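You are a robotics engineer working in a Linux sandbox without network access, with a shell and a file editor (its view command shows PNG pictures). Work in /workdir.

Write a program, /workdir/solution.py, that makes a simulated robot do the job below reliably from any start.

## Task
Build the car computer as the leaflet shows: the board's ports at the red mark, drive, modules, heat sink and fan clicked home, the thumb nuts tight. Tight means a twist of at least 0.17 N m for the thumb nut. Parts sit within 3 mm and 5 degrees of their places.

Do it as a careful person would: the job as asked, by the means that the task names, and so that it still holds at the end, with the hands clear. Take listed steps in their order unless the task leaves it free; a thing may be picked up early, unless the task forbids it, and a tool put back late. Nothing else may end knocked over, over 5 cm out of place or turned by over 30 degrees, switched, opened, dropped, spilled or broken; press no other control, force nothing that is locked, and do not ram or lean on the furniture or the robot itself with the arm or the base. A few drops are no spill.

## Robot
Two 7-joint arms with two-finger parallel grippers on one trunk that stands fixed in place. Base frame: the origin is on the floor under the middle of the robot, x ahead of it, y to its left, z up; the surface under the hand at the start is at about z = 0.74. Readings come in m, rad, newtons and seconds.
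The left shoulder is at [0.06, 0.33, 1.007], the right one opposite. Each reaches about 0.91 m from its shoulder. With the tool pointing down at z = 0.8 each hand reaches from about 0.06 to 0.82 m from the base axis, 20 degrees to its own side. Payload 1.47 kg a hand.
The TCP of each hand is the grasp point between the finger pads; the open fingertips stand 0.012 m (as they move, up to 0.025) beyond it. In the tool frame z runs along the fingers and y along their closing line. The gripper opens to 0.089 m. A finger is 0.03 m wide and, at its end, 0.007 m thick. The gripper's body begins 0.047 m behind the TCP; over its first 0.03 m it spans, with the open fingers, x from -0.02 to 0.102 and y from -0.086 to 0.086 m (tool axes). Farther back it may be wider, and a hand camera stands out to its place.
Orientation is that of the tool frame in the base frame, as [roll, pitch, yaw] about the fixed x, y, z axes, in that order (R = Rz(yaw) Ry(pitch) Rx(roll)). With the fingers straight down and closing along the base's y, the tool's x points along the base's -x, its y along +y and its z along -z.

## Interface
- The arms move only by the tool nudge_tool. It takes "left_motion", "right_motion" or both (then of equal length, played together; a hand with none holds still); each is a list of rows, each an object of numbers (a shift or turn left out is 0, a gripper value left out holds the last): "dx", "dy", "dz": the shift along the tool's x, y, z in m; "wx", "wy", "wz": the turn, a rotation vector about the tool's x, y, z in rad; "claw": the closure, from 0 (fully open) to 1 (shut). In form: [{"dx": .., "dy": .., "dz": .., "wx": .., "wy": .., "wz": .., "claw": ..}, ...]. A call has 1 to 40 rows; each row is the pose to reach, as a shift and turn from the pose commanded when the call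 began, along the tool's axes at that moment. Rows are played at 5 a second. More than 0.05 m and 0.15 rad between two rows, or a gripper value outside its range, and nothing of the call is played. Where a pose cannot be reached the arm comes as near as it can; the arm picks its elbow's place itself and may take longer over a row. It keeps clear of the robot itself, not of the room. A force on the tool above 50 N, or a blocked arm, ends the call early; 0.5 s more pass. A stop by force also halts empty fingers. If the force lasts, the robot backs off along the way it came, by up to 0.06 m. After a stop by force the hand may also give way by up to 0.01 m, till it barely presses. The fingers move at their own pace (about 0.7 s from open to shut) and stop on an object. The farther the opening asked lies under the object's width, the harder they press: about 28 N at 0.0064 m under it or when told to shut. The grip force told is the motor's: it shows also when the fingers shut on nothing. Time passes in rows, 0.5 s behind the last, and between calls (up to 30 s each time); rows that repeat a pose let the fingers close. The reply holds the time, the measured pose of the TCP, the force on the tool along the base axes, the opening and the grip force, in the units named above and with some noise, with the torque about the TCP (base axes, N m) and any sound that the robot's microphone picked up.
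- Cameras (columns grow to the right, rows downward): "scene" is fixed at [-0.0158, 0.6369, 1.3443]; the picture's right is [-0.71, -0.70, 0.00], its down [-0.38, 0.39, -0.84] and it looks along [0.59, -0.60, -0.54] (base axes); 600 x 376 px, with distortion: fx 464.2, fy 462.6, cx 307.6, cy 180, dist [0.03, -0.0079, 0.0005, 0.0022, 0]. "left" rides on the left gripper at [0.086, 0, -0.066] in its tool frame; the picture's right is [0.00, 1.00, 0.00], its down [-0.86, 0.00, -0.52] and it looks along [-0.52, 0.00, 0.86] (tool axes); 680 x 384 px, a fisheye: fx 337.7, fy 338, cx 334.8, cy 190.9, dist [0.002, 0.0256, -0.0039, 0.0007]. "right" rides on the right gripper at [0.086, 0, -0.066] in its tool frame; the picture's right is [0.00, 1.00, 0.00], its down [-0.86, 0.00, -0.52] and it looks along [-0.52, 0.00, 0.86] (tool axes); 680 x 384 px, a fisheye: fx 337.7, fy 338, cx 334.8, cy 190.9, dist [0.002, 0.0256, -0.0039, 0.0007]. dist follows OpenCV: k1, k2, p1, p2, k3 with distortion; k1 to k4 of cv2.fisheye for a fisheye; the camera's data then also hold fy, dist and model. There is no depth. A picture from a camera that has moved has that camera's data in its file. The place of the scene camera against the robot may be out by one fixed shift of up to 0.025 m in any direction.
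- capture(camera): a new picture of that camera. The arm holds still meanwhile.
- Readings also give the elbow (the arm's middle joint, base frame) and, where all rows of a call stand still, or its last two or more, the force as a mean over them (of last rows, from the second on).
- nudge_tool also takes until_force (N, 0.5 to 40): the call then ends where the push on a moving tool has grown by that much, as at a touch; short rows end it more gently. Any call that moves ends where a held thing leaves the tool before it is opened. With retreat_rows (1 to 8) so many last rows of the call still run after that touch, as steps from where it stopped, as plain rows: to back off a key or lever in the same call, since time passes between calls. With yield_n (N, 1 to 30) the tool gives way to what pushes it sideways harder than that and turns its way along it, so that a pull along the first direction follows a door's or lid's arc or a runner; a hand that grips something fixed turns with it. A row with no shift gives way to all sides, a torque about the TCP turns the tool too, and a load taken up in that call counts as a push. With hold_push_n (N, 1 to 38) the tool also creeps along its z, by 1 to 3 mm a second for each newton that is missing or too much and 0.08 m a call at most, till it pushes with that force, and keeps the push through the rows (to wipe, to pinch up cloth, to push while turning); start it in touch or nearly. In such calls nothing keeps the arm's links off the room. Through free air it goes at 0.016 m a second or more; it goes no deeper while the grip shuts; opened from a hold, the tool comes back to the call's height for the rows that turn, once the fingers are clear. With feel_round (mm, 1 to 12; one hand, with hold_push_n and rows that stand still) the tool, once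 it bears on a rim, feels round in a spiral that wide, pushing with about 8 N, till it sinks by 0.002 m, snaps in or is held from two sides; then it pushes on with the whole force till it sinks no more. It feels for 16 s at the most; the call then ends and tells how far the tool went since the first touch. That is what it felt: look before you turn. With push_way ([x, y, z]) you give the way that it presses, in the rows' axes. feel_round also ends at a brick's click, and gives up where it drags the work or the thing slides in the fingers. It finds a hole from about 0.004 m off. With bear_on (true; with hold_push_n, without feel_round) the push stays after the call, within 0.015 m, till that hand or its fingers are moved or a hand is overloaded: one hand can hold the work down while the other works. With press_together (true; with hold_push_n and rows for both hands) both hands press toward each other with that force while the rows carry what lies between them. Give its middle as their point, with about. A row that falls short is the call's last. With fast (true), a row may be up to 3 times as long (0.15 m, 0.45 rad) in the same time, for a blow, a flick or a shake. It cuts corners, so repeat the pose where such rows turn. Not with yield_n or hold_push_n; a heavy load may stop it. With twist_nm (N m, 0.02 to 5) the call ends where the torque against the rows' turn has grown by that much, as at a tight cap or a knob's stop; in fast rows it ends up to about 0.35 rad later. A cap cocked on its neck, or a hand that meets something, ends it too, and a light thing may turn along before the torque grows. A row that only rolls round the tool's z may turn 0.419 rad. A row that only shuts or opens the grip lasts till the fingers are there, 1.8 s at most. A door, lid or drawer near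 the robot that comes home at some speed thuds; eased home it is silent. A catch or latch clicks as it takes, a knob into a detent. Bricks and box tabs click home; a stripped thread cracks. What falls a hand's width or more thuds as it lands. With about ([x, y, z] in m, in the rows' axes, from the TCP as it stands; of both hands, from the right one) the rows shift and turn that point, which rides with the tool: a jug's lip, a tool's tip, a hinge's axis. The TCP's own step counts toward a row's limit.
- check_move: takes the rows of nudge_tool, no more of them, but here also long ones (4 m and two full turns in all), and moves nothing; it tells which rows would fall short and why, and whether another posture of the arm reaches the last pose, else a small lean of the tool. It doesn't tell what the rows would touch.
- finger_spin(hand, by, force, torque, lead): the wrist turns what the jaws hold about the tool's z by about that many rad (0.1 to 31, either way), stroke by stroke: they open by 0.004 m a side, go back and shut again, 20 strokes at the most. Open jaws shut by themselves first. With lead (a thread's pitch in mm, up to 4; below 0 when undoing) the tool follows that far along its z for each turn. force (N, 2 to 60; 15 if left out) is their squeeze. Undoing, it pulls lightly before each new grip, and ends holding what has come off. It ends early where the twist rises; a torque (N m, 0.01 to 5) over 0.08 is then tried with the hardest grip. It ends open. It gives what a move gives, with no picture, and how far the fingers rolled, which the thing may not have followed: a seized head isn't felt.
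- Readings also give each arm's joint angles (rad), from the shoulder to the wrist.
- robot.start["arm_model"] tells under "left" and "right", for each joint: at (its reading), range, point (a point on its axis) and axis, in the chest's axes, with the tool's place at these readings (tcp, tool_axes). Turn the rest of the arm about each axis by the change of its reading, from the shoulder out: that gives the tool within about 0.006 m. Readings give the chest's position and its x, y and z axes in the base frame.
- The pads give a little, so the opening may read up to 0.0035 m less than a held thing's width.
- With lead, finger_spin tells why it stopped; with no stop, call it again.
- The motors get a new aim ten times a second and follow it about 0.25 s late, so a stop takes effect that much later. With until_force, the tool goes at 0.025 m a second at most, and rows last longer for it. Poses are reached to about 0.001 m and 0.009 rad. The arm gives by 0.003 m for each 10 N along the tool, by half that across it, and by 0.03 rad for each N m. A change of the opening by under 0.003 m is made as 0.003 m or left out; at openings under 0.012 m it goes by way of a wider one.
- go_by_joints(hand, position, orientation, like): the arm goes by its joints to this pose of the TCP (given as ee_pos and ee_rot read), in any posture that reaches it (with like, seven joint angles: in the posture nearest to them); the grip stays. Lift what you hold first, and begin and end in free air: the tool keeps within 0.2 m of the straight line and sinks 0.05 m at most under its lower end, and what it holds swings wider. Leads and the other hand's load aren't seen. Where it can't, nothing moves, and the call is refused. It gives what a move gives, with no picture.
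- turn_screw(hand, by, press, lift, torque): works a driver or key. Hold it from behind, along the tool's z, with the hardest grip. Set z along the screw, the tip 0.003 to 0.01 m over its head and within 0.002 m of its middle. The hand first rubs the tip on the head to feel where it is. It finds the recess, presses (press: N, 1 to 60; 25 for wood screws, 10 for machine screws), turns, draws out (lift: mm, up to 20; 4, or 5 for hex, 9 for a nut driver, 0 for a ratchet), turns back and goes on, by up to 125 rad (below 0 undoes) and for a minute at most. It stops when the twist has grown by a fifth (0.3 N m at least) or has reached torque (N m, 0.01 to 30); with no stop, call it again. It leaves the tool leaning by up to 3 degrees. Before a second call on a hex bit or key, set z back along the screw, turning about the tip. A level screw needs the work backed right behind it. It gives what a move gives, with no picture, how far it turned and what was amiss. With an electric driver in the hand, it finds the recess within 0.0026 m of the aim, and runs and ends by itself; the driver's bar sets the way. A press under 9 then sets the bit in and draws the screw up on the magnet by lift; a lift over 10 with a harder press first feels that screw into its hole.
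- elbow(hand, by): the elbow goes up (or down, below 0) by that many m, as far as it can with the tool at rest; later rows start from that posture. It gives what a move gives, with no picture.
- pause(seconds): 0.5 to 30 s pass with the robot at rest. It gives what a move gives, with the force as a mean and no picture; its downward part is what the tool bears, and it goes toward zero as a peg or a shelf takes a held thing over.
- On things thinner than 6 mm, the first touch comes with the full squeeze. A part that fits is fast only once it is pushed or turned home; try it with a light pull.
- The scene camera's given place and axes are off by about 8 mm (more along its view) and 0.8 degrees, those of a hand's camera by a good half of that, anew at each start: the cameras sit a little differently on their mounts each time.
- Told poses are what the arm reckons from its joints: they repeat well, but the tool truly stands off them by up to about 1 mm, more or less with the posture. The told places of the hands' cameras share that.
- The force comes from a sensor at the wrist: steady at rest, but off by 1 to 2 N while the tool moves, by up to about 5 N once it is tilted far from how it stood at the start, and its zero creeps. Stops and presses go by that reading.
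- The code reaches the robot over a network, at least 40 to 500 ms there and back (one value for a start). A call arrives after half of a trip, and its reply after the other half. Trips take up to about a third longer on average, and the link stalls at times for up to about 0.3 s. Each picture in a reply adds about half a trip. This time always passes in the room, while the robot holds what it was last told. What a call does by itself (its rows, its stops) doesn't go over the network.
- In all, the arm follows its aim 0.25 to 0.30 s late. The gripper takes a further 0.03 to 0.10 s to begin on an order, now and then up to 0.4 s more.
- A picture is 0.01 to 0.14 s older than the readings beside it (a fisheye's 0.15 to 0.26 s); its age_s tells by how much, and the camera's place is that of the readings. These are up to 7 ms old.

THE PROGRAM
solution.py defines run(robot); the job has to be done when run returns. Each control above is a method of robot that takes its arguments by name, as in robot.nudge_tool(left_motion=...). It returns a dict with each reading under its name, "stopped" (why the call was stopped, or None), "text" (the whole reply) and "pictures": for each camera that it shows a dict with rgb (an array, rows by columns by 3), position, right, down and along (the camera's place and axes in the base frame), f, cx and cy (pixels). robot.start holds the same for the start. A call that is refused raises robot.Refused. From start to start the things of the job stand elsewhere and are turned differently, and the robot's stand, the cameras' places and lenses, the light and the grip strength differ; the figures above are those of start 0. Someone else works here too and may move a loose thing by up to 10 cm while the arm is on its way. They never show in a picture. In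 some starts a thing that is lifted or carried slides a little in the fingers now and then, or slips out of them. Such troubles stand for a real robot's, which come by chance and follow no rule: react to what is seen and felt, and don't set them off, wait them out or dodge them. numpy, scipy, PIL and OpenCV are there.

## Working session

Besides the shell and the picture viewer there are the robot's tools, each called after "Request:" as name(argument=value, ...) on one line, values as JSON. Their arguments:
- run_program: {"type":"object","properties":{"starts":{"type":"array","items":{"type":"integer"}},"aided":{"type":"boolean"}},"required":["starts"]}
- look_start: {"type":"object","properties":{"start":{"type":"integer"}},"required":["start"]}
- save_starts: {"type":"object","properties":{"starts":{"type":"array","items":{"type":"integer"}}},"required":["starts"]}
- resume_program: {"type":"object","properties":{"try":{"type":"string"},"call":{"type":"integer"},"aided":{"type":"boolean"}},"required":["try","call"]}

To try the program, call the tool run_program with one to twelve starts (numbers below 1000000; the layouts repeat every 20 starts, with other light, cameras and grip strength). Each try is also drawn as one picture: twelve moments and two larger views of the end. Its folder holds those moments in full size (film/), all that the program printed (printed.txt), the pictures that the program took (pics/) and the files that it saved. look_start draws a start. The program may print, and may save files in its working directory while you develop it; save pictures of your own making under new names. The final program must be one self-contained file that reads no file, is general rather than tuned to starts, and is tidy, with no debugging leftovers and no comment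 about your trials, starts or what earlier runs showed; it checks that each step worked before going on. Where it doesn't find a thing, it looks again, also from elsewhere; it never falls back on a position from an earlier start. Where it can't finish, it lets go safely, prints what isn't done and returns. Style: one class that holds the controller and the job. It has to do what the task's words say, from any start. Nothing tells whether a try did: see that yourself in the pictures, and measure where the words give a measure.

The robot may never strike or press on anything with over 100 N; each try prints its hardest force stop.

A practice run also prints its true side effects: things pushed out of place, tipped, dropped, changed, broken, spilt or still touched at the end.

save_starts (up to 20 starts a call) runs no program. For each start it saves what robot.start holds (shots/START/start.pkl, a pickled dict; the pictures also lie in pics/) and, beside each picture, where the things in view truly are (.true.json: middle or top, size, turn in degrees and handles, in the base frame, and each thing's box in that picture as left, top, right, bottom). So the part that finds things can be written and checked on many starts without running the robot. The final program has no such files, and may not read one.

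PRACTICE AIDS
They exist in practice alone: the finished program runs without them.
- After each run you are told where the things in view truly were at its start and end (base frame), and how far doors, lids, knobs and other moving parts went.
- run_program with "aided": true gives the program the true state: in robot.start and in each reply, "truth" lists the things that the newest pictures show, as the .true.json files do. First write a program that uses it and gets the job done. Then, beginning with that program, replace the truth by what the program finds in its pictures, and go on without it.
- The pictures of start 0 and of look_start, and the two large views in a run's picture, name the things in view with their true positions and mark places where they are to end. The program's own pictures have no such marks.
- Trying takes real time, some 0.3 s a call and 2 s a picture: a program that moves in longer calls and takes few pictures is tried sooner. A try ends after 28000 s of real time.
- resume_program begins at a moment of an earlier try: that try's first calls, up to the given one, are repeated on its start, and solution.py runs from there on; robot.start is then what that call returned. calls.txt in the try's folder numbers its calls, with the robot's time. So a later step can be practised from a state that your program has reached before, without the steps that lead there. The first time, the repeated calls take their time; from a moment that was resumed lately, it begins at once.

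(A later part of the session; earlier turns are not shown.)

```bash
cd /workdir; cat src/a_head.py src/b_shapes.py src/c_parts.py src/c2_hand.py
```

```text
"""Build the small car computer: drive, board, modules, heat sink, fan, spacers, cover and thumb nuts.

Every part is found by fitting its shape to pictures of the hand cameras, which are calibrated first
on the chassis and on the fingers. A part is measured again in the fingers, against the place where it
goes, before it is set in, and each step is checked by feel and by sight.
Poses are 4 x 4 matrices in the base frame, in metres; shapes are written in millimetres.
"""
import contextlib
import functools
import itertools
from types import SimpleNamespace

import cv2
import numpy as np
from scipy.spatial.transform import Rotation

MM = 0.001
HANDS = ("left", "right")
UP = np.array([0.0, 0.0, 1.0])
FULL_OPENING = 0.0888


# ---------------------------------------------------------------- poses

def pose(place=(0, 0, 0), turn=(0, 0, 0)):
    """Pose from a place and a rotation vector or matrix."""
    result = np.eye(4)
    result[:3, :3] = turn if np.ndim(turn) == 2 else cv2.Rodrigues(np.asarray(turn, float))[0]
    result[:3, 3] = place
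    return result


def shift(x=0.0, y=0.0, z=0.0):
    return pose((x, y, z))


def spin(x=0.0, y=0.0, z=0.0):
    return pose(turn=(x, y, z))


def invert(a):
    return np.linalg.inv(a)


def carry(a, points):
    return np.asarray(points) @ a[:3, :3].T + a[:3, 3]


def twist(a):
    """A pose as six numbers: its shift and its rotation vector."""
    return np.r_[a[:3, 3], Rotation.from_matrix(a[:3, :3]).as_rotvec()]


def unit(v):
    return v / (np.linalg.norm(v, axis=-1, keepdims=True) + 1e-12)


def swing(a, b):
    """The shortest rotation that takes direction a to direction b."""
    axis = np.cross(a, b)
    angle = np.arctan2(np.linalg.norm(axis), np.dot(a, b))
    return pose(turn=angle * (unit(axis) if np.linalg.norm(axis) > 1e-9 else np.array([1.0, 0, 0])))


def heading(a):
    return np.arctan2(a[1, 0], a[0, 0])


def tilt(a):
    return np.arccos(np.clip(a[2, 2], -1, 1))


def fingers_down(yaw=0.0, lean=0.0):
    """Tool orientation; at yaw 0 the camera looks along x, and lean swings the fingertips that way."""
    return spin(z=yaw) @ spin(y=np.pi - lean)


def tip_length(opening):
    """How far the fingertips stand beyond the TCP."""
    return np.sqrt(0.055 ** 2 - (opening / 2 - 0.009) ** 2) - 0.030


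# ---------------------------------------------------------------- arms

def make_arm(model, chest):
    points = np.array(model["point"]) + chest
    axes = unit(np.array(model["axis"]))
    tool = pose(np.array(model["tcp"]) + chest, np.array(model["tool_axes"]).T)
    return SimpleNamespace(rest=np.array(model["at"]), limits=np.array(model["range"]), points=points,
                           axes=axes, tool=tool, shoulder=points[0], side=-np.sign(axes[0, 2]))


def forward(arm, joints):
    """The tool's pose, and a point and the direction of each joint's axis."""
    chain, points, axes = np.eye(4), np.zeros((7, 3)), np.zeros((7, 3))
    for k in range(7):
        points[k], axes[k] = carry(chain, arm.points[k]), chain[:3, :3] @ arm.axes[k]
        turn = cv2.Rodrigues(arm.axes[k] * (joints[k] - arm.rest[k]))[0]
        chain = chain @ pose(arm.points[k] - turn @ arm.points[k], turn)
    return chain @ arm.tool, points, axes


def spare_reach(arm, tool):
    """By how much the arm is short of being stretched at this pose."""
    along = tool[:3, 2]
    wrist = tool[:3, 3] - 0.247 * along - arm.shoulder
    axial = wrist @ along
    return 0.649 - np.hypot(axial, np.linalg.norm(wrist - axial * along) - 0.076)


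def bearing(arm, point):
    return np.arctan2(point[1] - arm.shoulder[1], point[0] - arm.shoulder[0])


def wrist_roll(arm, tool):
    """About where the last joint stands at this pose."""
    upright = swing(tool[:3, 2], -UP) @ tool @ spin(y=np.pi)
    return (arm.side * (heading(upright) - bearing(arm, carry(tool, -0.247 * UP)))) % (2 * np.pi) - np.pi


def posture(arm, tool):
    """Joint angles for a pose with the elbow up and room to the joints' limits, or None."""
    if spare_reach(arm, tool) < 0.002:
        return None
    way = bearing(arm, carry(tool, -0.247 * UP))
    lean = np.arcsin(tool[:2, 2] @ [np.cos(way), np.sin(way)])
    joints = np.array([-arm.side * way, 0.3, 0.0, 1.8, 0.0, 1.04 - lean, wrist_roll(arm, tool)])
    ease = np.array([0.0, 0.0, 1.0, 0.0, 0.5, 0.0, 0.0])
    low, high = arm.limits[:, 0] + 0.12, arm.limits[:, 1] - 0.12
    weight = np.array([300, 300, 300, 100, 100, 100])
    for _ in range(40):
        now, points, axes = forward(arm, joints)
        miss = np.r_[tool[:3, 3] - now[:3, 3], twist(tool @ invert(now))[3:]]
        slope = np.r_[np.cross(axes, now[:3, 3] - points).T, axes.T] * weight[:, None]
        excess = np.clip(joints, low, high) - joints
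        stiff = 100.0 * (excess != 0)
        step = np.linalg.solve(slope.T @ slope + np.diag(ease + stiff + 0.3),
                               slope.T @ (miss * weight) - ease * joints + stiff * excess)
        joints = joints + step * min(1.0, 0.4 / (np.abs(step).max() + 1e-9))
        if np.abs(step).max() < 2e-3:
            break
    reached = np.abs(miss[:3]).max() < 0.001 and np.abs(miss[3:]).max() < 0.005
    return joints if reached and np.abs(excess).max() < 0.04 and abs(joints[2]) < 0.9 else None


def raised(arm, tool, height):
    """The pose lifted to at least that height, and drawn in as far as the arm's reach demands."""
    tool = shift(z=max(height - tool[2, 3], 0)) @ tool
    inward = unit((arm.shoulder - tool[:3, 3]) * [1, 1, 0])
    return shift(*(inward * 1.1 * max(0.004 - spare_reach(arm, tool), 0))) @ tool


# ---------------------------------------------------------------- cameras

def to_pixels(view, points):
    """Pixels of points given in the camera's frame (fisheye model)."""
    radius = np.hypot(points[..., 0], points[..., 1]) + 1e-9
    angle = np.minimum(np.arctan2(radius, points[..., 2]), 1.6)
    a2, k = angle * angle, view.dist
    bent = angle * (1 + a2 * (k[0] + a2 * (k[1] + a2 * (k[2] + a2 * k[3]))))
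    return points[..., :2] * (bent / radius)[..., None] * view.focal + view.centre


def to_rays(view, pixels):
    """Unit rays in the camera's frame."""
    flat = (np.asarray(pixels, float) - view.centre) / view.focal
    bent = np.hypot(flat[..., 0], flat[..., 1]) + 1e-9
    angle, k = bent, view.dist
    for _ in range(6):
        a2 = angle * angle
        angle = bent / (1 + a2 * (k[0] + a2 * (k[1] + a2 * (k[2] + a2 * k[3]))))
    return np.concatenate([flat * (np.sin(angle) / bent)[..., None], np.cos(angle)[..., None]], -1)


def camera_of(view):
    return view.tool @ view.eye.mount


def project(view, points):
    return to_pixels(view, carry(invert(camera_of(view)), points))


def on_level(view, pixels, height):
    """Where the rays of these pixels meet a level plane."""
    camera = camera_of(view)
    rays = to_rays(view, pixels) @ camera[:3, :3].T
    return camera[:3, 3] + rays * ((height - camera[2, 3]) / np.minimum(rays[..., 2], -0.05))[..., None]


def sample(image, pixels):
    """Bilinear samples of an image; zero outside it."""
    flat = np.asarray(pixels, np.float32).reshape(-1, 2)
    count = len(flat)
    grid = np.resize(flat, (count // 1024 + 1, 1024, 2)) if count else np.zeros((1, 1, 2), np.float32)
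    values = cv2.remap(image, grid, None, cv2.INTER_LINEAR)
    return values.reshape(-1, *image.shape[2:])[:count].reshape(*np.shape(pixels)[:-1], *image.shape[2:])


# ---------------------------------------------------------------- shapes

def box(colour, x0, x1, y0, y1, z0, z1):
    return [(colour, False, np.array([x0, y0, z0]) * MM, np.array([x1, y1, z1]) * MM)]


def rod(colour, x, y, radius, z0, z1):
    return [(colour, True, np.array([x - radius, y - radius, z0]) * MM, np.array([x + radius, y + radius, z1]) * MM)]


def frame(colour, x0, x1, y0, y1, z0, z1, wall):
    return (box(colour, x0, x1, y0, y0 + wall, z0, z1) + box(colour, x0, x1, y1 - wall, y1, z0, z1)
            + box(colour, x0, x0 + wall, y0, y1, z0, z1) + box(colour, x1 - wall, x1, y0, y1, z0, z1))


def both_ways(solids):
    """The solids together with their copies turned by half a turn."""
    flip = np.array([-1, -1, 1])
    return solids + [(colour, is_round, np.minimum(low * flip, high * flip), np.maximum(low * flip, high * flip))
                     for colour, is_round, low, high in solids]


def make_shape(solids, spacing=2.5):
    """A union of boxes and upright rods, with points along their edges and the two faces that meet there."""
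    rows, eye = [], np.eye(3)
    for index, (colour, is_round, low, high) in enumerate(solids):
        middle, half = (low + high) / 2, (high - low) / 2
        if colour is None:
            continue
        if is_round:
            for angle in np.arange(0, 2 * np.pi, min(0.4, spacing * MM / half[0])):
                out = np.array([np.cos(angle), np.sin(angle), 0.0])
                rows += [(index, *(middle + out * half[0] + s * half[2] * UP), *out, *(s * UP)) for s in (-1, 1)]
            for z in np.arange(low[2] + MM, high[2] - MM, spacing * MM):
                rows += [(index, middle[0], middle[1], z, 0, 0, 0, 0, 0, s) for s in (-1, 1)]
            continue
        for k in range(3):
            count = int((2 * half[k] - 1.5 * MM) / (spacing * MM) + 0.7)
            steps = ((np.arange(count) + 0.5) / max(count, 1) * 2 - 1) * (half[k] - 0.75 * MM)
            for a, b in itertools.product((eye[k - 1], -eye[k - 1]), (eye[k - 2], -eye[k - 2])):
                rows += [(index, *(middle + (a + b) * half + step * eye[k]), *a, *b) for step in steps]
    rows = np.array(rows).reshape(-1, 10)
    colours, is_round, low, high = zip(*solids)
    first, last = np.min(low, axis=0), np.max(high, axis=0)
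    return SimpleNamespace(colours=np.array([colour or "" for colour in colours]), round=np.array(is_round),
                           low=np.array(low), high=np.array(high), middle=(first + last) / 2,
                           half=(last - first) / 2, radius=np.linalg.norm(last - first) / 2,
                           owner=rows[:, 0].astype(int), points=rows[:, 1:4], face_a=rows[:, 4:7], face_b=rows[:, 7:])


def ray_depths(shape, origin, rays):
    """For each ray and solid, the distance at which the ray enters it, or infinity."""
    slow = 1 / np.where(np.abs(rays) < 1e-9, 1e-9, rays)[:, None, :]
    near, far = (shape.low - origin) * slow, (shape.high - origin) * slow
    near, far = np.minimum(near, far), np.maximum(near, far)
    enter = np.maximum(np.maximum(near[..., 0], near[..., 1]), near[..., 2])
    leave = np.minimum(np.minimum(far[..., 0], far[..., 1]), far[..., 2])
    if shape.round.any():
        low, high = shape.low[shape.round], shape.high[shape.round]
        offset = (low + high)[:, :2] / 2 - origin[:2]
        flat = np.sum(rays[:, :2] ** 2, 1, keepdims=True) + 1e-12
        along = rays[:, :2] @ offset.T / flat
        square = along ** 2 - (np.sum(offset ** 2, 1) - ((high - low)[:, 0] / 2) ** 2) / flat
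        chord = np.sqrt(np.maximum(square, 0))
        enter[:, shape.round] = np.maximum(enter[:, shape.round], along - chord)
        leave[:, shape.round] = np.minimum(leave[:, shape.round], along + chord)
    return np.where((enter < leave) & (enter > 0), enter, np.inf)


def clearance(shape, points):
    """Distance of each point from the shape; negative inside."""
    offset = np.abs(points[:, None, :] - (shape.low + shape.high) / 2)
    half = (shape.high - shape.low) / 2
    beyond = offset - half
    radial = np.hypot(offset[..., 0], offset[..., 1]) - half[:, 0]
    beyond[..., 0] = np.where(shape.round, radial, beyond[..., 0])
    beyond[..., 1] = np.where(shape.round, -1.0, beyond[..., 1])
    return (np.linalg.norm(np.maximum(beyond, 0), axis=2) + np.minimum(beyond.max(2), 0)).min(1)


def distance_from(obstacles, points):
    """Distance of each point from the nearest of some shapes with their poses."""
    return np.min([clearance(shape, carry(invert(place), points)) for shape, place in obstacles], axis=0)


def gap(bodies, obstacles, enough):
    """The least distance between two lists of shapes with their poses, as far as it is less than enough."""
    least = enough
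    for (shape, place), (other, at) in itertools.product(bodies, obstacles):
        relative = invert(at) @ place
        if np.linalg.norm(carry(relative, shape.middle) - other.middle) > shape.radius + other.radius + least:
            continue
        for solid, points in ((other, carry(relative, shape.points)), (shape, carry(invert(relative), other.points))):
            points = points[np.all(np.abs(points - solid.middle) < solid.half + max(least, 0), axis=1)]
            least = clearance(solid, points).min(initial=least)
    return least


def contour(shape, origin):
    """The outline of each solid as seen from a point: edge points, directions, outward normals and solids."""
    points, a, b = shape.points.copy(), shape.face_a.copy(), shape.face_b
    tangents = np.cross(a, b)
    flank = ~a.any(1)
    if flank.any():
        radius = (shape.high - shape.low)[shape.owner[flank], :1] / 2
        toward = (origin - points[flank]) * [1, 1, 0]
        ratio = np.minimum(radius / (np.linalg.norm(toward, axis=1, keepdims=True) + 1e-9), 1)
        a[flank] = unit(toward) * ratio + np.cross(b[flank], unit(toward)) * np.sqrt(1 - ratio ** 2)
        points[flank] += a[flank] * radius
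        tangents[flank] = UP
    sight = unit(origin - points)
    keep = np.where(flank, np.abs(sight[:, 2]) < 0.98, (np.sum(a * sight, 1) > 0) != (np.sum(b * sight, 1) > 0))
    keep &= np.abs(np.sum(tangents * sight, 1)) < 0.98
    outward = unit(np.cross(tangents, sight))
    outward *= np.sign(np.sum(outward * np.where(flank[:, None], a, a + b), 1))[:, None]
    return np.flatnonzero(keep), points[keep], tangents[keep], outward[keep]


# ---------------------------------------------------------------- the parts, each with its origin under its middle

POSTS = [(x, y) for x in (-56, 56) for y in (-46, 46)]
WALL = box(None, -600, 1000, -100, 0, -40, 900)
SOLIDS = dict(
    chassis=box("grey", -90, 90, -75, 75, 6.4, 9.4) + box("red", -35, 35, 62, 71, 10, 13.5)
    + both_ways(box("black", 39.4, 43, -31, 31, 10, 15.7) + box("black", 24, 43, 27.4, 31, 10, 15.7)
                + box("black", 24, 43, -31, -27.4, 10, 15.7))
    + sum((rod("yellow", x, y, 5.6, 10, 29) + rod("metal", x, y, 2.9, 29, 87.7) for x, y in POSTS), []),
    drive=box("grey", -38.6, 38.6, -26.6, 26.6, 0, 9.3) + box("white", -30, 30, -21, 8.6, 9.5, 9.52)
    + box("blue", -30, 30, 8.6, 21, 9.5, 9.52),
    board=box("green", -66, 66, -56, 56, 0.4, 2) + sum((rod("hole", x, y, 3.7, 2, 2.02) for x, y in POSTS), [])
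    + sum((box("metal", x - 8.8, x + 8.8, 37, 54.8, 2, 18) for x in (-20, 0, 20)), [])
    + frame("black", -44, 8, -23, 29, 2, 6.7, 2.5) + box("metal", -33, -3, -12, 18, 2, 4)
    + frame("yellow", 31, 41, -37, 37, 2, 8.8, 2.5) + frame("white", -30, 20, -52, -36, 2, 8.8, 2.5),
    power=box("ivory", -22, 22, -5, 5, 0, 11.9) + box("bright", -22, 22, -5, 5, 11.9, 11.905)
    + box("yellow", -22, 22, -0.8, 0.8, 11.9, 33)
    + both_ways(box("dull", -17.5, -6.5, -4.8, -0.8, 17.8, 28.8) + box("dull", -3.2, 3.8, -2, -0.8, 19.3, 26.3)
                + box(None, 8, 16, -5, -0.8, 13, 31)),
    memory=box("green", -0.8, 0.8, -33.7, 33.7, 3.6, 30.2) + box("gold", -0.8, 0.8, -33.7, 33.7, 0, 3.6)
    + both_ways(sum((box("chip", 0.8, 2, y - 5.9, y + 5.9, 8.4, 25.8) for y in (-24, -8, 8, 24)), [])),
    sink=box("metal", -22.8, 22.8, -22.8, 22.8, 0, 15) + frame("black", -23, 23, -23, 23, 15, 18, 2.5),
    fan=box("black", -19.8, 19.8, -19.8, 19.8, 0.5, 11.5) + rod("blue", 0, 0, 7, 11.5, 11.8),
    spacer=rod("red", 0, 0, 7, 0, 42) + rod("hole", 0, 0, 3.6, -0.02, 0) + rod("hole", 0, 0, 3.6, 42, 42.02),
    cover=box("glass", -68, 68, -58, 58, 0.5, 4) + box("metal", -23.8, 23.8, -5.6, 5.6, 4, 21.8)
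    + sum((rod("hole", x, y, 3.7, 4, 4.02) for x, y in POSTS), []),
    nut=rod("yellow", 0, 0, 12.5, 6, 15) + rod("yellow", 0, 0, 7, 0, 6)
    + rod("hole", 0, 0, 3.2, -0.02, 0) + rod("hole", 0, 0, 3.2, 15, 15.02),
    left_mat=box("brown", -130, 130, -135, 135, 0, 8) + box("pale", 15, 105, 11, 19, 8, 17)
    + box("pale", 15, 105, 81, 89, 8, 17) + frame("pale", 34.5, 115.5, -83.5, -66.5, 8, 16, 5.5)
    + frame("pale", -13, 9, -108, -52, 8, 14, 4.5),
    right_mat=box("brown", -130, 130, -110, 110, 0, 8) + box("pale", 20, 110, -39, -31, 8, 17)
    + box("pale", 20, 110, 31, 39, 8, 17) + sum((rod("pale", -40, y, 2, 8, 16) for y in (-78, -26, 26, 78)), []),
    leaflet=box("white", 7, 307, -210, 210, 0, 2) + box(None, 0, 7, -210, 210, 0, 2),
    wall=WALL, room=WALL + box(None, 0, 1000, 0, 1200, -40, 0),
)
LEAFLET_SLOPE = 1.05
SHAPES = {name: make_shape(solids) for name, solids in SOLIDS.items()}


# ---------------------------------------------------------------- the gripper, in the tool's frame

MOUNT = pose([0.0864, 0, -0.0664], [-0.426, -0.426, 1.5284])
MOUNT_SPREAD = np.array([0.005, 0.005, 0.010, 0.008, 0.008, 0.008])
VIEW_SPREAD = np.array([0.0003, 0.0003, 0.0003, 0.0013, 0.0013, 0.0013])


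@functools.lru_cache(maxsize=64)
def finger_shape(opening):
    side, tip = opening / 2 / MM, tip_length(opening) / MM
    return make_shape(both_ways(box("black", -14.6, 15, side + 0.15, side + 7.6, tip - 26, tip - 2.2)
                                + box(None, -17, 17, side - 2, side + 30, tip - 60, tip - 25.9)
                                + box(None, -11, 16, side + 7.6, side + 30, tip - 26, tip - 7)), spacing=1.5)


@functools.lru_cache(maxsize=64)
def gripper_shape(opening):
    """What hides the view of the hand's own camera."""
    side, tip = opening / 2 / MM, tip_length(opening) / MM
    return make_shape(both_ways(box(None, -17, 17, side - 0.3, side + 9, tip - 42, tip + 1)
                                + box(None, -11, 11, side + 2, side + 16, tip - 50, tip - 4)
                                + box(None, -14, 14, side - 6, side + 46, tip - 90, tip - 38)))


@functools.lru_cache(maxsize=64)
def hull_shape(opening):
    """The room that the gripper and the wrist take up."""
    side, tip = opening / 2 / MM, tip_length(opening) / MM
    finger = box("black", -15, 15, side, side + 7.6, tip - 40, tip)
    for out, behind in ((13, 8), (22, 30), (33, 42), (46, 52)):
        finger += box("black", -10, 10, side + 7, side + out, tip - behind - 36, tip - behind)
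    return make_shape(both_ways(finger) + box("black", -22, 27, -54, 54, -75, -47) + box("black", -54, 39, -54, 54, -150, -70)
                      + box("black", 27, 106, -17, 17, -100, -53) + rod("black", 0, 0, 50, -290, -150), spacing=4)
```

```bash
cd /workdir; cat src/d_sight.py src/e2_grips.py; cat dev/log.py dev/mk.sh
```

```text
# ---------------------------------------------------------------- fitting shapes to pictures

# How each colour differs from what lies around it, in the logarithms of red, green and blue.
CONTRAST = dict(red=(1, -1, 0), green=(-1, 1, 0), blue=(-1, 0, 1), yellow=(0.3, 0.7, -1), grey=(-1.5, 0, 1.5),
                glass=(-2.5, 0, 2.5), black=(-0.3, -0.2, 0), white=(0.2, 0, 0.3), bright=(0.2, 0, 0.3),
                brown=(0, -1, 0), pale=(0, 1, 0))


def make_view(picture, tool, eye, opening):
    rgb = picture["rgb"].astype(np.float32)
    return SimpleNamespace(image=cv2.GaussianBlur(rgb, (0, 0), 0.6), tool=tool, eye=eye, opening=opening,
                           focal=np.array([picture["f"], picture["fy"]]), dist=np.array(picture["dist"]),
                           centre=np.array([picture["cx"], picture["cy"]]))


def hidden(blockers, origin, points):
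    """Which points lie behind one of the blockers, given as shapes with their poses."""
    result = np.zeros(len(points), bool)
    for shape, place in blockers:
        back = invert(place)
        start = carry(back, origin)
        rays = carry(back, points) - start
        far, rays = np.linalg.norm(rays, axis=1), unit(rays)
        middle, radius = shape.middle - start, shape.radius
        near = np.flatnonzero(middle @ middle - np.maximum(rays @ middle, 0) ** 2 < radius ** 2)
        result[near] |= ray_depths(shape, start, rays[near]).min(1) < far[near] - 1.5 * MM
    return result


def in_picture(view, pixels, border=4):
    return np.all((pixels > border) & (pixels < np.array(view.image.shape[1::-1]) - 1 - border), axis=-1)


def visible_edges(shape, place, view, blockers):
    """The points of the shape's outline that the view should show, and how their pixels move with them."""
    camera = camera_of(view)
    to_camera = invert(camera) @ place
    origin = invert(to_camera)[:3, 3]
    index, points, tangents, outward = contour(shape, origin)
    owner, far = shape.owner[index], np.linalg.norm(points - origin, axis=1)
    inner = ray_depths(shape, origin, unit(points - outward * 0.05 * MM - origin))
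    outer = ray_depths(shape, origin, unit(points + outward * far[:, None] * 0.002 - origin))
    nearest = outer.min(1)
    behind = shape.colours[outer.argmin(1)]
    merged = np.isfinite(nearest) & ((behind == shape.colours[owner]) | (behind == ""))
    pixels = to_pixels(view, carry(to_camera, points))
    keep = (inner.min(1) > inner[np.arange(len(owner)), owner] - 0.1 * MM) & np.isfinite(inner.min(1))
    keep &= ~merged & (nearest > far - 4 * MM) & in_picture(view, pixels)
    keep[keep] = ~hidden(blockers, camera[:3, 3], carry(place, points[keep]))
    points, pixels = points[keep], pixels[keep]
    slopes = (to_pixels(view, carry(to_camera, points[:, None] + 1e-5 * np.eye(3))) - pixels[:, None]) / 1e-5
    along = unit(np.einsum("nk,nkj->nj", tangents[keep], slopes))
    across = along[:, ::-1] * [1, -1]
    across *= np.sign(np.einsum("nk,nkj,nj->n", outward[keep], slopes, across))[:, None]
    return SimpleNamespace(owner=owner[keep], points=points, pixels=pixels, along=along, across=across,
                           slope=np.einsum("nkj,nj->nk", slopes, across), to_camera=to_camera)


def match_edges(shape, edges, view, reach):
    """For each outline point, how many pixels outward the best edge of the picture lies, and how clear it is."""
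    steps = np.arange(-reach - 2, reach + 2.01, 0.5)
    grid = (edges.pixels[:, None, None] + edges.across[:, None, None] * steps[:, None, None]
            + edges.along[:, None, None] * np.array([-1.2, 0, 1.2])[:, None])
    profile = sample(view.image, grid).mean(2)
    steep = np.linalg.norm(profile[:, 2:] - profile[:, :-2], axis=2)
    wanted = np.array([CONTRAST.get(colour, (0, 0, 0)) for colour in shape.colours])[edges.owner]
    fall = np.einsum("nsc,nc->ns", np.log((profile[:, :-6] + 8) / (profile[:, 6:] + 8)), wanted)
    right_way = np.where(wanted.any(1)[:, None], np.clip(fall / 0.15, 0, 1), 0.6)
    before, here, after = steep[:, 1:-3], steep[:, 2:-2], steep[:, 3:-1]
    clear = (here >= before) * (here > after) * right_way * np.clip((here - 2) / (here + 4), 0, 1)
    best = np.argmax(clear * np.exp(-0.5 * (steps[3:-3] / (0.6 * reach)) ** 2), axis=1)
    pick = np.arange(len(best)), best
    bend = np.minimum(before[pick] - 2 * here[pick] + after[pick], -1e-6)
    return steps[3:-3][best] + np.clip(0.25 * (before[pick] - after[pick]) / bend, -0.3, 0.3), clear[pick]


def leverage(edges, to_frame):
    """How the edge points move in the picture when the shape shifts and turns in a given frame."""
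    slope = edges.slope @ to_frame[:3, :3].T
    return np.c_[slope, np.cross(carry(to_frame, edges.points), slope)]


def fit(shape, place, views, spread, reaches=(6, 4, 3, 2, 2), blockers=(), expected=None, calibrate=False):
    """Move a shape till its outline lies on the edges of the pictures.

    spread says how far it may be from the expected pose, along and about its own axes. Each view may be
    a little off its told pose. With calibrate the camera's mount is fitted too, with the fingers' help.
    """
    expected = place if expected is None else expected
    eye, count = views[0].eye, len(views)
    spreads = np.r_[spread, MOUNT_SPREAD if calibrate else np.full(6, 1e-8), np.tile(VIEW_SPREAD, count)]
    if count == 1:
        spreads[12:] = 1e-8
    errors = np.zeros((count, 6))
    for reach in reaches:
        slopes, gaps, clarity = [np.zeros((0, len(spreads)))], [[]], [[]]
        for k, view in enumerate(views):
            error = view.tool @ pose(errors[k, :3], errors[k, 3:]) @ invert(view.tool)
            terms = [(shape, error @ place, [(gripper_shape(view.opening), view.tool), *blockers])]
            for body, at, others in terms + calibrate * [(finger_shape(view.opening), view.tool, [])]:
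                edges = visible_edges(body, at, view, others)
                gap, clear = match_edges(body, edges, view, reach)
                slope = np.zeros((len(gap), len(spreads)))
                slope[:, 6:12] = -leverage(edges, edges.to_camera)
                if body is shape:
                    slope[:, :6] = leverage(edges, np.eye(4))
                    slope[:, 12 + 6 * k:18 + 6 * k] = leverage(edges, invert(view.tool) @ at)
                slopes, gaps, clarity = slopes + [slope], gaps + [gap], clarity + [clear]
        slope, gap, clear = np.vstack(slopes) * spreads, np.concatenate(gaps), np.concatenate(clarity)
        pull = np.r_[twist(invert(place) @ expected), calibrate * twist(invert(eye.mount) @ MOUNT), -errors.ravel()]
        step = np.zeros(len(spreads))
        for width in (0.6 * reach, 0.4 * reach, 0.3 * reach, 0.25 * reach):
            weight = 2 * clear / (1 + ((slope @ step - gap) / width) ** 2)
            firmness = slope.T @ (slope * weight[:, None]) + np.eye(len(spreads))
            step = np.linalg.solve(firmness, slope.T @ (weight * gap) + pull / spreads)
        agree = (np.abs(slope @ step - gap) < 1.0) * np.clip(clear / 0.4, 0, 1)
        step *= spreads
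        place, errors = place @ pose(step[:3], step[3:6]), errors + step[12:].reshape(count, 6)
        if calibrate:
            eye.mount = eye.mount @ pose(step[6:9], step[9:12])
    doubt = (np.sqrt(np.diag(np.linalg.inv(firmness))) * spreads)[:6]
    return SimpleNamespace(pose=place, match=agree.sum() / (len(agree) + 5), count=len(agree), doubt=doubt)


def fins_along_y(place, views):
    """The heat sink's pose, turned so that its fins run along its y axis."""
    steps = np.arange(-0.016, 0.016, 0.0005)
    points = carry(place, np.dstack(np.broadcast_arrays(steps[:, None], steps, 0.017)))
    tops = np.log([sample(view.image, project(view, points)).sum(2) + 20 for view in views])
    ripple_x, ripple_y = (np.abs(np.diff(tops.mean(axis), axis=1)).sum() for axis in (2, 1))
    return place if ripple_x > ripple_y else place @ spin(z=np.pi / 2)


# ---------------------------------------------------------------- ways to hold the parts

# Pairs of faces for the fingers: how much worse they are than the best, their middle (x, y), the axis across them,
# their distance, half their breadth, and the heights between which the pads may lie.
FACES = dict(
    chassis=[(0, x, 0, 1, 62, 14, 10.7, 15.7) for x in (-29, 29)]
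    + [(7, x, y, axis, 5.8, 0.5, 62, 87) for x, y in POSTS for axis in (0, 1)],
    drive=[(0, 0, 0, 1, 54, 38, 1, 10), (2, 0, 0, 0, 78, 26, 1, 10)],
    board=[(0, 0, 46, 1, 18, 28, 7.8, 18), (1, 0, 46, 0, 57.6, 9, 3, 18), (2, -18, 3, 0, 52, 26, 2.6, 6.7),
           (1, -5, -44, 1, 16, 25, 2.6, 8.8), (1, 36, 0, 0, 10, 37, 2.6, 8.8)],
    power=[(0, 0, 0, 1, 10, 22, 8.8, 28), (3, 0, 0, 0, 44, 4, 1, 28), (3, 0, 0, 0, 44, 4, 9, 32)],
    memory=[(0, 0, 0, 0, 3.6, 30, 10, 25), (3, 0, 0, 1, 68, 2, 10, 30)],
    sink=[(0, 0, 0, 0, 46, 22, 6, 18), (1, 0, 0, 1, 46, 22, 6, 18)],
    fan=[(0, 0, 0, 0, 40, 20, 4.5, 12)],
    spacer=[(0, 0, 0, 1, 14, 0.5, 18, 42), (1.5, 0, 0, 1, 14, 0.5, 1, 41)],
    cover=[(0, 0, 0, 1, 12, 23, 6, 22), (1, 0, 0, 0, 48, 6, 6, 22)],
    nut=[(0, 0, 0, 1, 25, 0.5, 4, 15)])
SYMMETRY = dict(chassis=1, drive=1, board=1, power=2, memory=2, sink=2, fan=4, spacer=12, cover=2, nut=12)
LEANS = np.arange(-15, 17) * np.pi / 16


def alike(kind, place):
    """All the poses in which a thing looks as it does in this one."""
    if kind in ROUND and 0.05 < tilt(place) < 3.1:
        place = place @ spin(z=np.arctan2(-place[2, 0], place[2, 1]))
    ends = [place] + [place @ shift(z=0.042) @ spin(x=np.pi)] * (kind == "spacer")
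    return [end @ spin(z=2 * np.pi * k / SYMMETRY[kind]) for end in ends for k in range(SYMMETRY[kind])]


def slant(tool):
    """How far the fingers are from pointing down."""
    return np.pi - tilt(tool)


@functools.lru_cache(maxsize=2048)
def lay_pads(face, yaw, lean, floors):
    """The tool's pose on a pair of faces, as deep as the floors allow; these are planes in the thing's frame."""
    cost, x, y, axis, width, breadth, low, high = face
    middle, turn, steps = np.array([x, y, (low + high) / 2]) * MM, fingers_down(yaw, lean), np.linspace(-1, 1, 7)
    spots = np.array([a * breadth * np.eye(3)[1 - axis] + b * (high - low) / 2 * UP for a in steps for b in steps])
    spots = spots * MM @ turn[:3, :3]
    tips = np.stack(np.meshgrid(np.arange(-14, 15, 2) if lean else 0, 0, np.arange(-12, 25, 0.2)), -1).reshape(-1, 3) * MM
    inside = np.minimum(tips[:, 2:] - spots[:, 2], 0.015 - np.abs(tips[:, :1] - spots[:, 0]))
    corners = np.array(list(itertools.product((-15, 15), (-width / 2 - 8, width / 2 + 8), [0]))) * MM
    corners, floors = middle + carry(turn, tips[:, None] + corners), np.array([(0, 0, 1, low * MM - 1e-6), *floors])
    free = np.all(corners @ floors[:, :3].T >= floors[:, 3], axis=(1, 2))
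    best = np.argmax(free * (1 + np.clip(inside, 0, 0.008).mean(1) - 0.01 * np.abs(tips).sum(1)))
    hold, depth = shift(*middle) @ turn @ shift(*tips[best] - tip_length(width * MM) * UP), inside[best].max() * free[best]
    return dict(hold=hold, width=width * MM, middle=middle, depth=depth, cost=cost + 6 * max(1 - depth / 0.01, 0) ** 2)


def grips(kind, place, goals, slants):
    """The ways to take a thing so that it can be held at some of the goals, with the fingers slanting no more than given."""
    def floor(at, spare):
        return (*at[2, :3].round(3), round(lowest(SHAPES[kind], at) - at[2, 3] + spare, 4))

    found, starts = [], alike(kind, place)
    for face, lean, half_turns in itertools.product(FACES[kind], LEANS, range(1 + (SYMMETRY[kind] == 1))):
        yaw = (half_turns + (1 - face[3]) / 2) * np.pi
        turn = fingers_down(yaw, lean)
        ends = [goal for goal in goals if slant(goal @ turn) < slants[1]]
        for start in starts if ends else ():
            depth = np.inf
            for spare in (0.8 * MM, 2.6 * MM) if slant(start @ turn) < slants[0] else ():
                grip = SimpleNamespace(**lay_pads(face, yaw, lean, (floor(start, spare), floor(ends[0], spare))), start=start, ends=ends)
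                if 2.4 * MM < grip.depth < depth:
                    grip.cost += 8 * slant(ends[0] @ turn) * (slants[1] < 1)
                    found.append(grip)
                    depth = grip.depth
    return found


def strain(arm, tool):
    """How awkward a pose is for the arm."""
    across = max(-arm.side * tool[1, 3], 0)
    stretch = max(0.03 - spare_reach(arm, tool), 0)
    return 100 * stretch + 4 * across + 1.5 * (wrist_roll(arm, tool) / np.pi) ** 4 + 2 * slant(tool) ** 2

import pickle,traceback,time,copy
np.set_printoptions(precision=1,suppress=True,linewidth=200)
def tw(a): t=twist(a); return np.r_[t[:3]*1e3,np.degrees(t[3:])]
LOG=open('dev.txt','w'); FITS=[]; CAP=2700; TRIES=5
NAMES={'computer chassis':'chassis','main board':'board','clear cover':'cover','red spacer':'spacer','disk drive':'drive','heat sink':'sink','cooling fan':'fan','memory module':'memory','power module':'power','thumb nut':'nut'}
_fit,_detect=fit,detect
def fit(*a,**k):
    r=_fit(*a,**k); FITS.append(r); return r
class Spy:
    def __init__(s,r): s.r=r; s.truth=r.start.get('truth') or []; s.n=0
    def __getattr__(s,k): return getattr(s.r,k)
    def capture(s,**k):
        x=s.r.capture(**k); s.truth=x.get('truth') or []; return x
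class TimeUp(Exception): pass
class Dev(Builder):
    views=[]; tag='survey'; ncall=0; marks=[]; cur=None; feeding=False
    def say(s,*a): print('[%4.0f]'%s.state['clock'],*a,file=LOG,flush=True)
    def true(s,kind,near):
        T=[t for t in s.robot.truth if NAMES.get(t['name'])==kind]
        return min(T,key=lambda t:np.linalg.norm(t['centre']-near)) if T else None
    def vs(s,t,P=None):
        P=s.place_of(t) if P is None else P; c=carry(P,t.shape.middle); T=s.true(t.kind,c)
        if not T: return ''
        m=360/SYMMETRY[t.kind]; y='' if t.kind in ROUND else ' y%.0f'%((np.degrees(heading(P))-T['yaw']+m/2)%m-m/2)
        return '<%s%s t%.0f/%d>'%(((c-T['centre'])*1e3).round().astype(int)[:2 if t.kind=='chassis' else 3],y,np.degrees(tilt(P)),T.get('tilt',0))
    def call(s,control,**k):
        if s.state['clock']>CAP and s.tag!='end': raise TimeUp()
        s.ncall+=1; r=super().call(control,**k); t=s.state['text']
        extra=' | '.join(l for l in t.split('\n') if not l.startswith(('left_','right_','clock','chest','truth')) and 'joints allow' not in l and 'as much as was asked' not in l)
        if extra: s.say('    !',s.ncall,control,extra[:330])
        return r
    def shoot(s,h):
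        v=super().shoot(h); s.ncall+=1; v.index=len(s.views)
        s.views.append(dict(hand=h,tool=v.tool,opening=v.opening,tag=s.tag,mount=v.eye.mount,wood=list(v.eye.wood),call=s.ncall,clock=s.state['clock'],truth=s.robot.truth,things=[(t.kind,s.place_of(t),t.holder if t.holder in HANDS else t.holder and t.holder.kind) for t in s.things])); return v
    def save(s): pickle.dump(dict(views=s.views,marks=s.marks,eyes=s.eyes,offsets=s.offsets),open('log.pkl','wb'))
    def calibrate(s,h,v):
        r=super().calibrate(h,v); s.say('calib',h,'%.2f'%FITS[-1].match,r[0][:3,3]*1e3,tw(invert(MOUNT)@s.eyes[h].mount)); return r
    def find_missing(s,areas,hints=()):
        global detect
        seen={}
        def detect(kind,*a):
            R=_detect(kind,*a); seen.setdefault(kind,[]).extend(R); return R
        old=list(s.things)
        try: super().find_missing(areas,hints)
        finally: detect=_detect
        for k,R in seen.items():
            new=[t for t in s.things if t.kind==k and t not in old]
            s.say('  find',k,' '.join('%.2f(%.2f)%s%s'%(r.score,r.match,(carry(r.pose,SHAPES[k].middle)*1e3).round().astype(int),s.vs(t) or ' t%.0f'%np.degrees(tilt(r.pose))) for r in R for t in new if r.pose is t.at),'| rest',[round(float(r.score),2) for r in sorted(R,key=lambda r:-r.score) if all(np.linalg.norm(carry(r.pose,t.shape.middle)-s.middle_of(t))>0.015 for t in new)][:2])
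    def take_stock(s,views,middle,reach,hints=()):
        old=list(s.things); super().take_stock(views,middle,reach,hints)
        gone=[t.kind for t in old if t not in s.things]
        if gone: s.say('  GONE',gone)
    def inspect(s,t): s.tag='inspect '+t.kind; s.say('inspect',t.kind,'v',len(s.views)); return super().inspect(t)
    def look_round(s,p): s.tag='survey'; s.say('look_round',p*1e3,'v',len(s.views)); super().look_round(p); s.say('  chassis',s.chassis.at[:3,3]*1e3,np.degrees(heading(s.chassis.at)).round(1),s.vs(s.chassis))
    def take(s,p,views):
        s.tag='take '+p.thing.kind; n=len(FITS)
        s.say('take',p.thing.kind,p.hand,'c%.1f w%.0f d%.0f slant %.0f/%.0f open %.0f/%.0f v%d'%(getattr(p,'cost',0),p.grip.width*1e3,p.grip.depth*1e3,np.degrees(slant(p.grip.start@p.grip.hold)),np.degrees(slant(p.leave.place@p.grip.hold)),p.take.opening*1e3,p.leave.opening*1e3,len(s.views)))
        try: super().take(p,views)
        finally:
            if len(FITS)>n: s.say('  last %.2f/%d'%(FITS[n].match,FITS[n].count),tw(invert(p.grip.start)@FITS[n].pose),s.vs(p.thing,FITS[-1].pose),'w %.1f'%(s.opening(p.hand)*1e3))
    def measure_load(s,v,load):
        n=len(FITS); a=load.at; super().measure_load(v,load); R=FITS[n:]; b=max(R[1:],key=lambda r:r.match)
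        s.say('  load %.2f/%.2f/%d'%(R[0].match,b.match,b.count),'SLID' if b.match>R[0].match+0.08 else '',tw(invert(v.tool)@b.pose@invert(a)@pose(a[:3,3]))-np.r_[a[:3,3]*1e3,0,0,0],s.vs(load))
    def aim(s,h,base):
        s.tag='aim '+s.held(h).kind; b=s.place_of(base)
        try: super().aim(h,base)
        finally: s.say('  base v%d %.2f/%d'%(len(s.views)-1,FITS[-1].match,FITS[-1].count),tw(invert(b)@FITS[-1].pose)[[0,1,2,5]],s.vs(base))
    def set_in(s,h,base,seat,rim):
        s.cur=(s.held(h),base,seat); super().set_in(h,base,seat,rim)
    def where(s,tag,h):
        if not s.cur or not s.cur[0].holder==h: return
        t,b,seat=s.cur; e=tw(invert(s.place_of(b)@seat)@s.place_of(t)); s.marks.append((tag,t.kind,len(s.views)-1,s.tool(h),e))
        s.say('   ',tag,e[:3],'F',np.array(s.state[h+'_force']),'M',(np.array(s.state[h+'_moment'])*100).round().astype(int))
    def touch_down(s,h,d): super().touch_down(h,d); s.where('down',h)
    def play(s,h,rows,**k):
        r=super().play(h,rows,**k)
        if 'feel_round' in k: s.where('feel',h)
        return r
    def push(s,h,f,r=0.0): super().push(h,f,r); s.where('push %.1f r%.1f'%(f,r*1e3),h)
    def is_down(s,h,t,base,seat):
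        s.tag='confirm '+t.kind; n=len(FITS)
        try: return super().is_down(h,t,base,seat)
        finally:
            b=max(FITS[n:],key=lambda r:r.match); s.say('  confirm v%d %.2f/%d'%(len(s.views)-1,b.match,b.count),tw(invert(s.place_of(base)@seat)@b.pose),s.vs(t,b.pose),'seat',s.vs(t,s.place_of(base)@seat))
    def put_down(s,h,leave): s.tag='put'; s.cur=None; s.say('put',leave.place[:3,3]*1e3,'t%.0f'%np.degrees(tilt(leave.place))); super().put_down(h,leave)
    def slide(s,t,goals):
        r=super().slide(t,goals)
        if goals: s.say('SLIDE',t.kind,bool(r),s.drawn*1e3)
        return r
    def guard(s,what,f,*a):
        try: return f(*a)
        except RuntimeError as e: s.say('TROUBLE',what,e); raise
        except TimeUp: raise
        except Exception as e: s.say('CRASH',traceback.format_exc()); raise RuntimeError('crash')
        finally: s.save()
    def mount(s,kind,base,seat,rim,f):
        s.say('=====',kind,'try',f,'call',s.ncall); s.guard('',super().mount,kind,base,seat,rim,f)
    def recover(s): s.guard('in recover',super().recover)
    def get_to_know(s): s.guard('at start',super().get_to_know)
    def put_back(s):
        if not (SKIP_BACK and abs(s.first[0]-SKIP_BACK)<0.004): s.guard('put_back',super().put_back)
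    def persist(s,action):
        for failures in range(TRIES):
            try:
                if failures: s.recover()
                r=action(failures)
                if not hasattr(s,'first'): s.first=s.chassis.at[:3,3].copy()
                return r
            except RuntimeError: pass
        kind=getattr(action,'args',['?'])[0]; s.say('SKIP',kind)
        if kind in('?','board','cover'): raise RuntimeError('skip')
        for h in sorted(HANDS,key=s.is_parked): s.stand_down(h)
SKIP_BACK=0.697
def run(robot):
    s=Dev(Spy(robot))
    try: s.build()
    except TimeUp: s.say('TIME UP')
    finally: s.say('END'); s.save()
#!/bin/bash
# usage: mk.sh [tail files]  -> solution.py   (default tail: src/g_run.py)
cd /workdir; cat src/a_head.py src/b_shapes.py src/c_parts.py src/c2_hand.py src/d_sight.py src/e_find.py src/e2_grips.py src/f1_move.py src/f2_see.py src/f3_plan.py src/f4_job.py "${@:-src/g_run.py}" > solution.py; python3 -m py_compile solution.py
```

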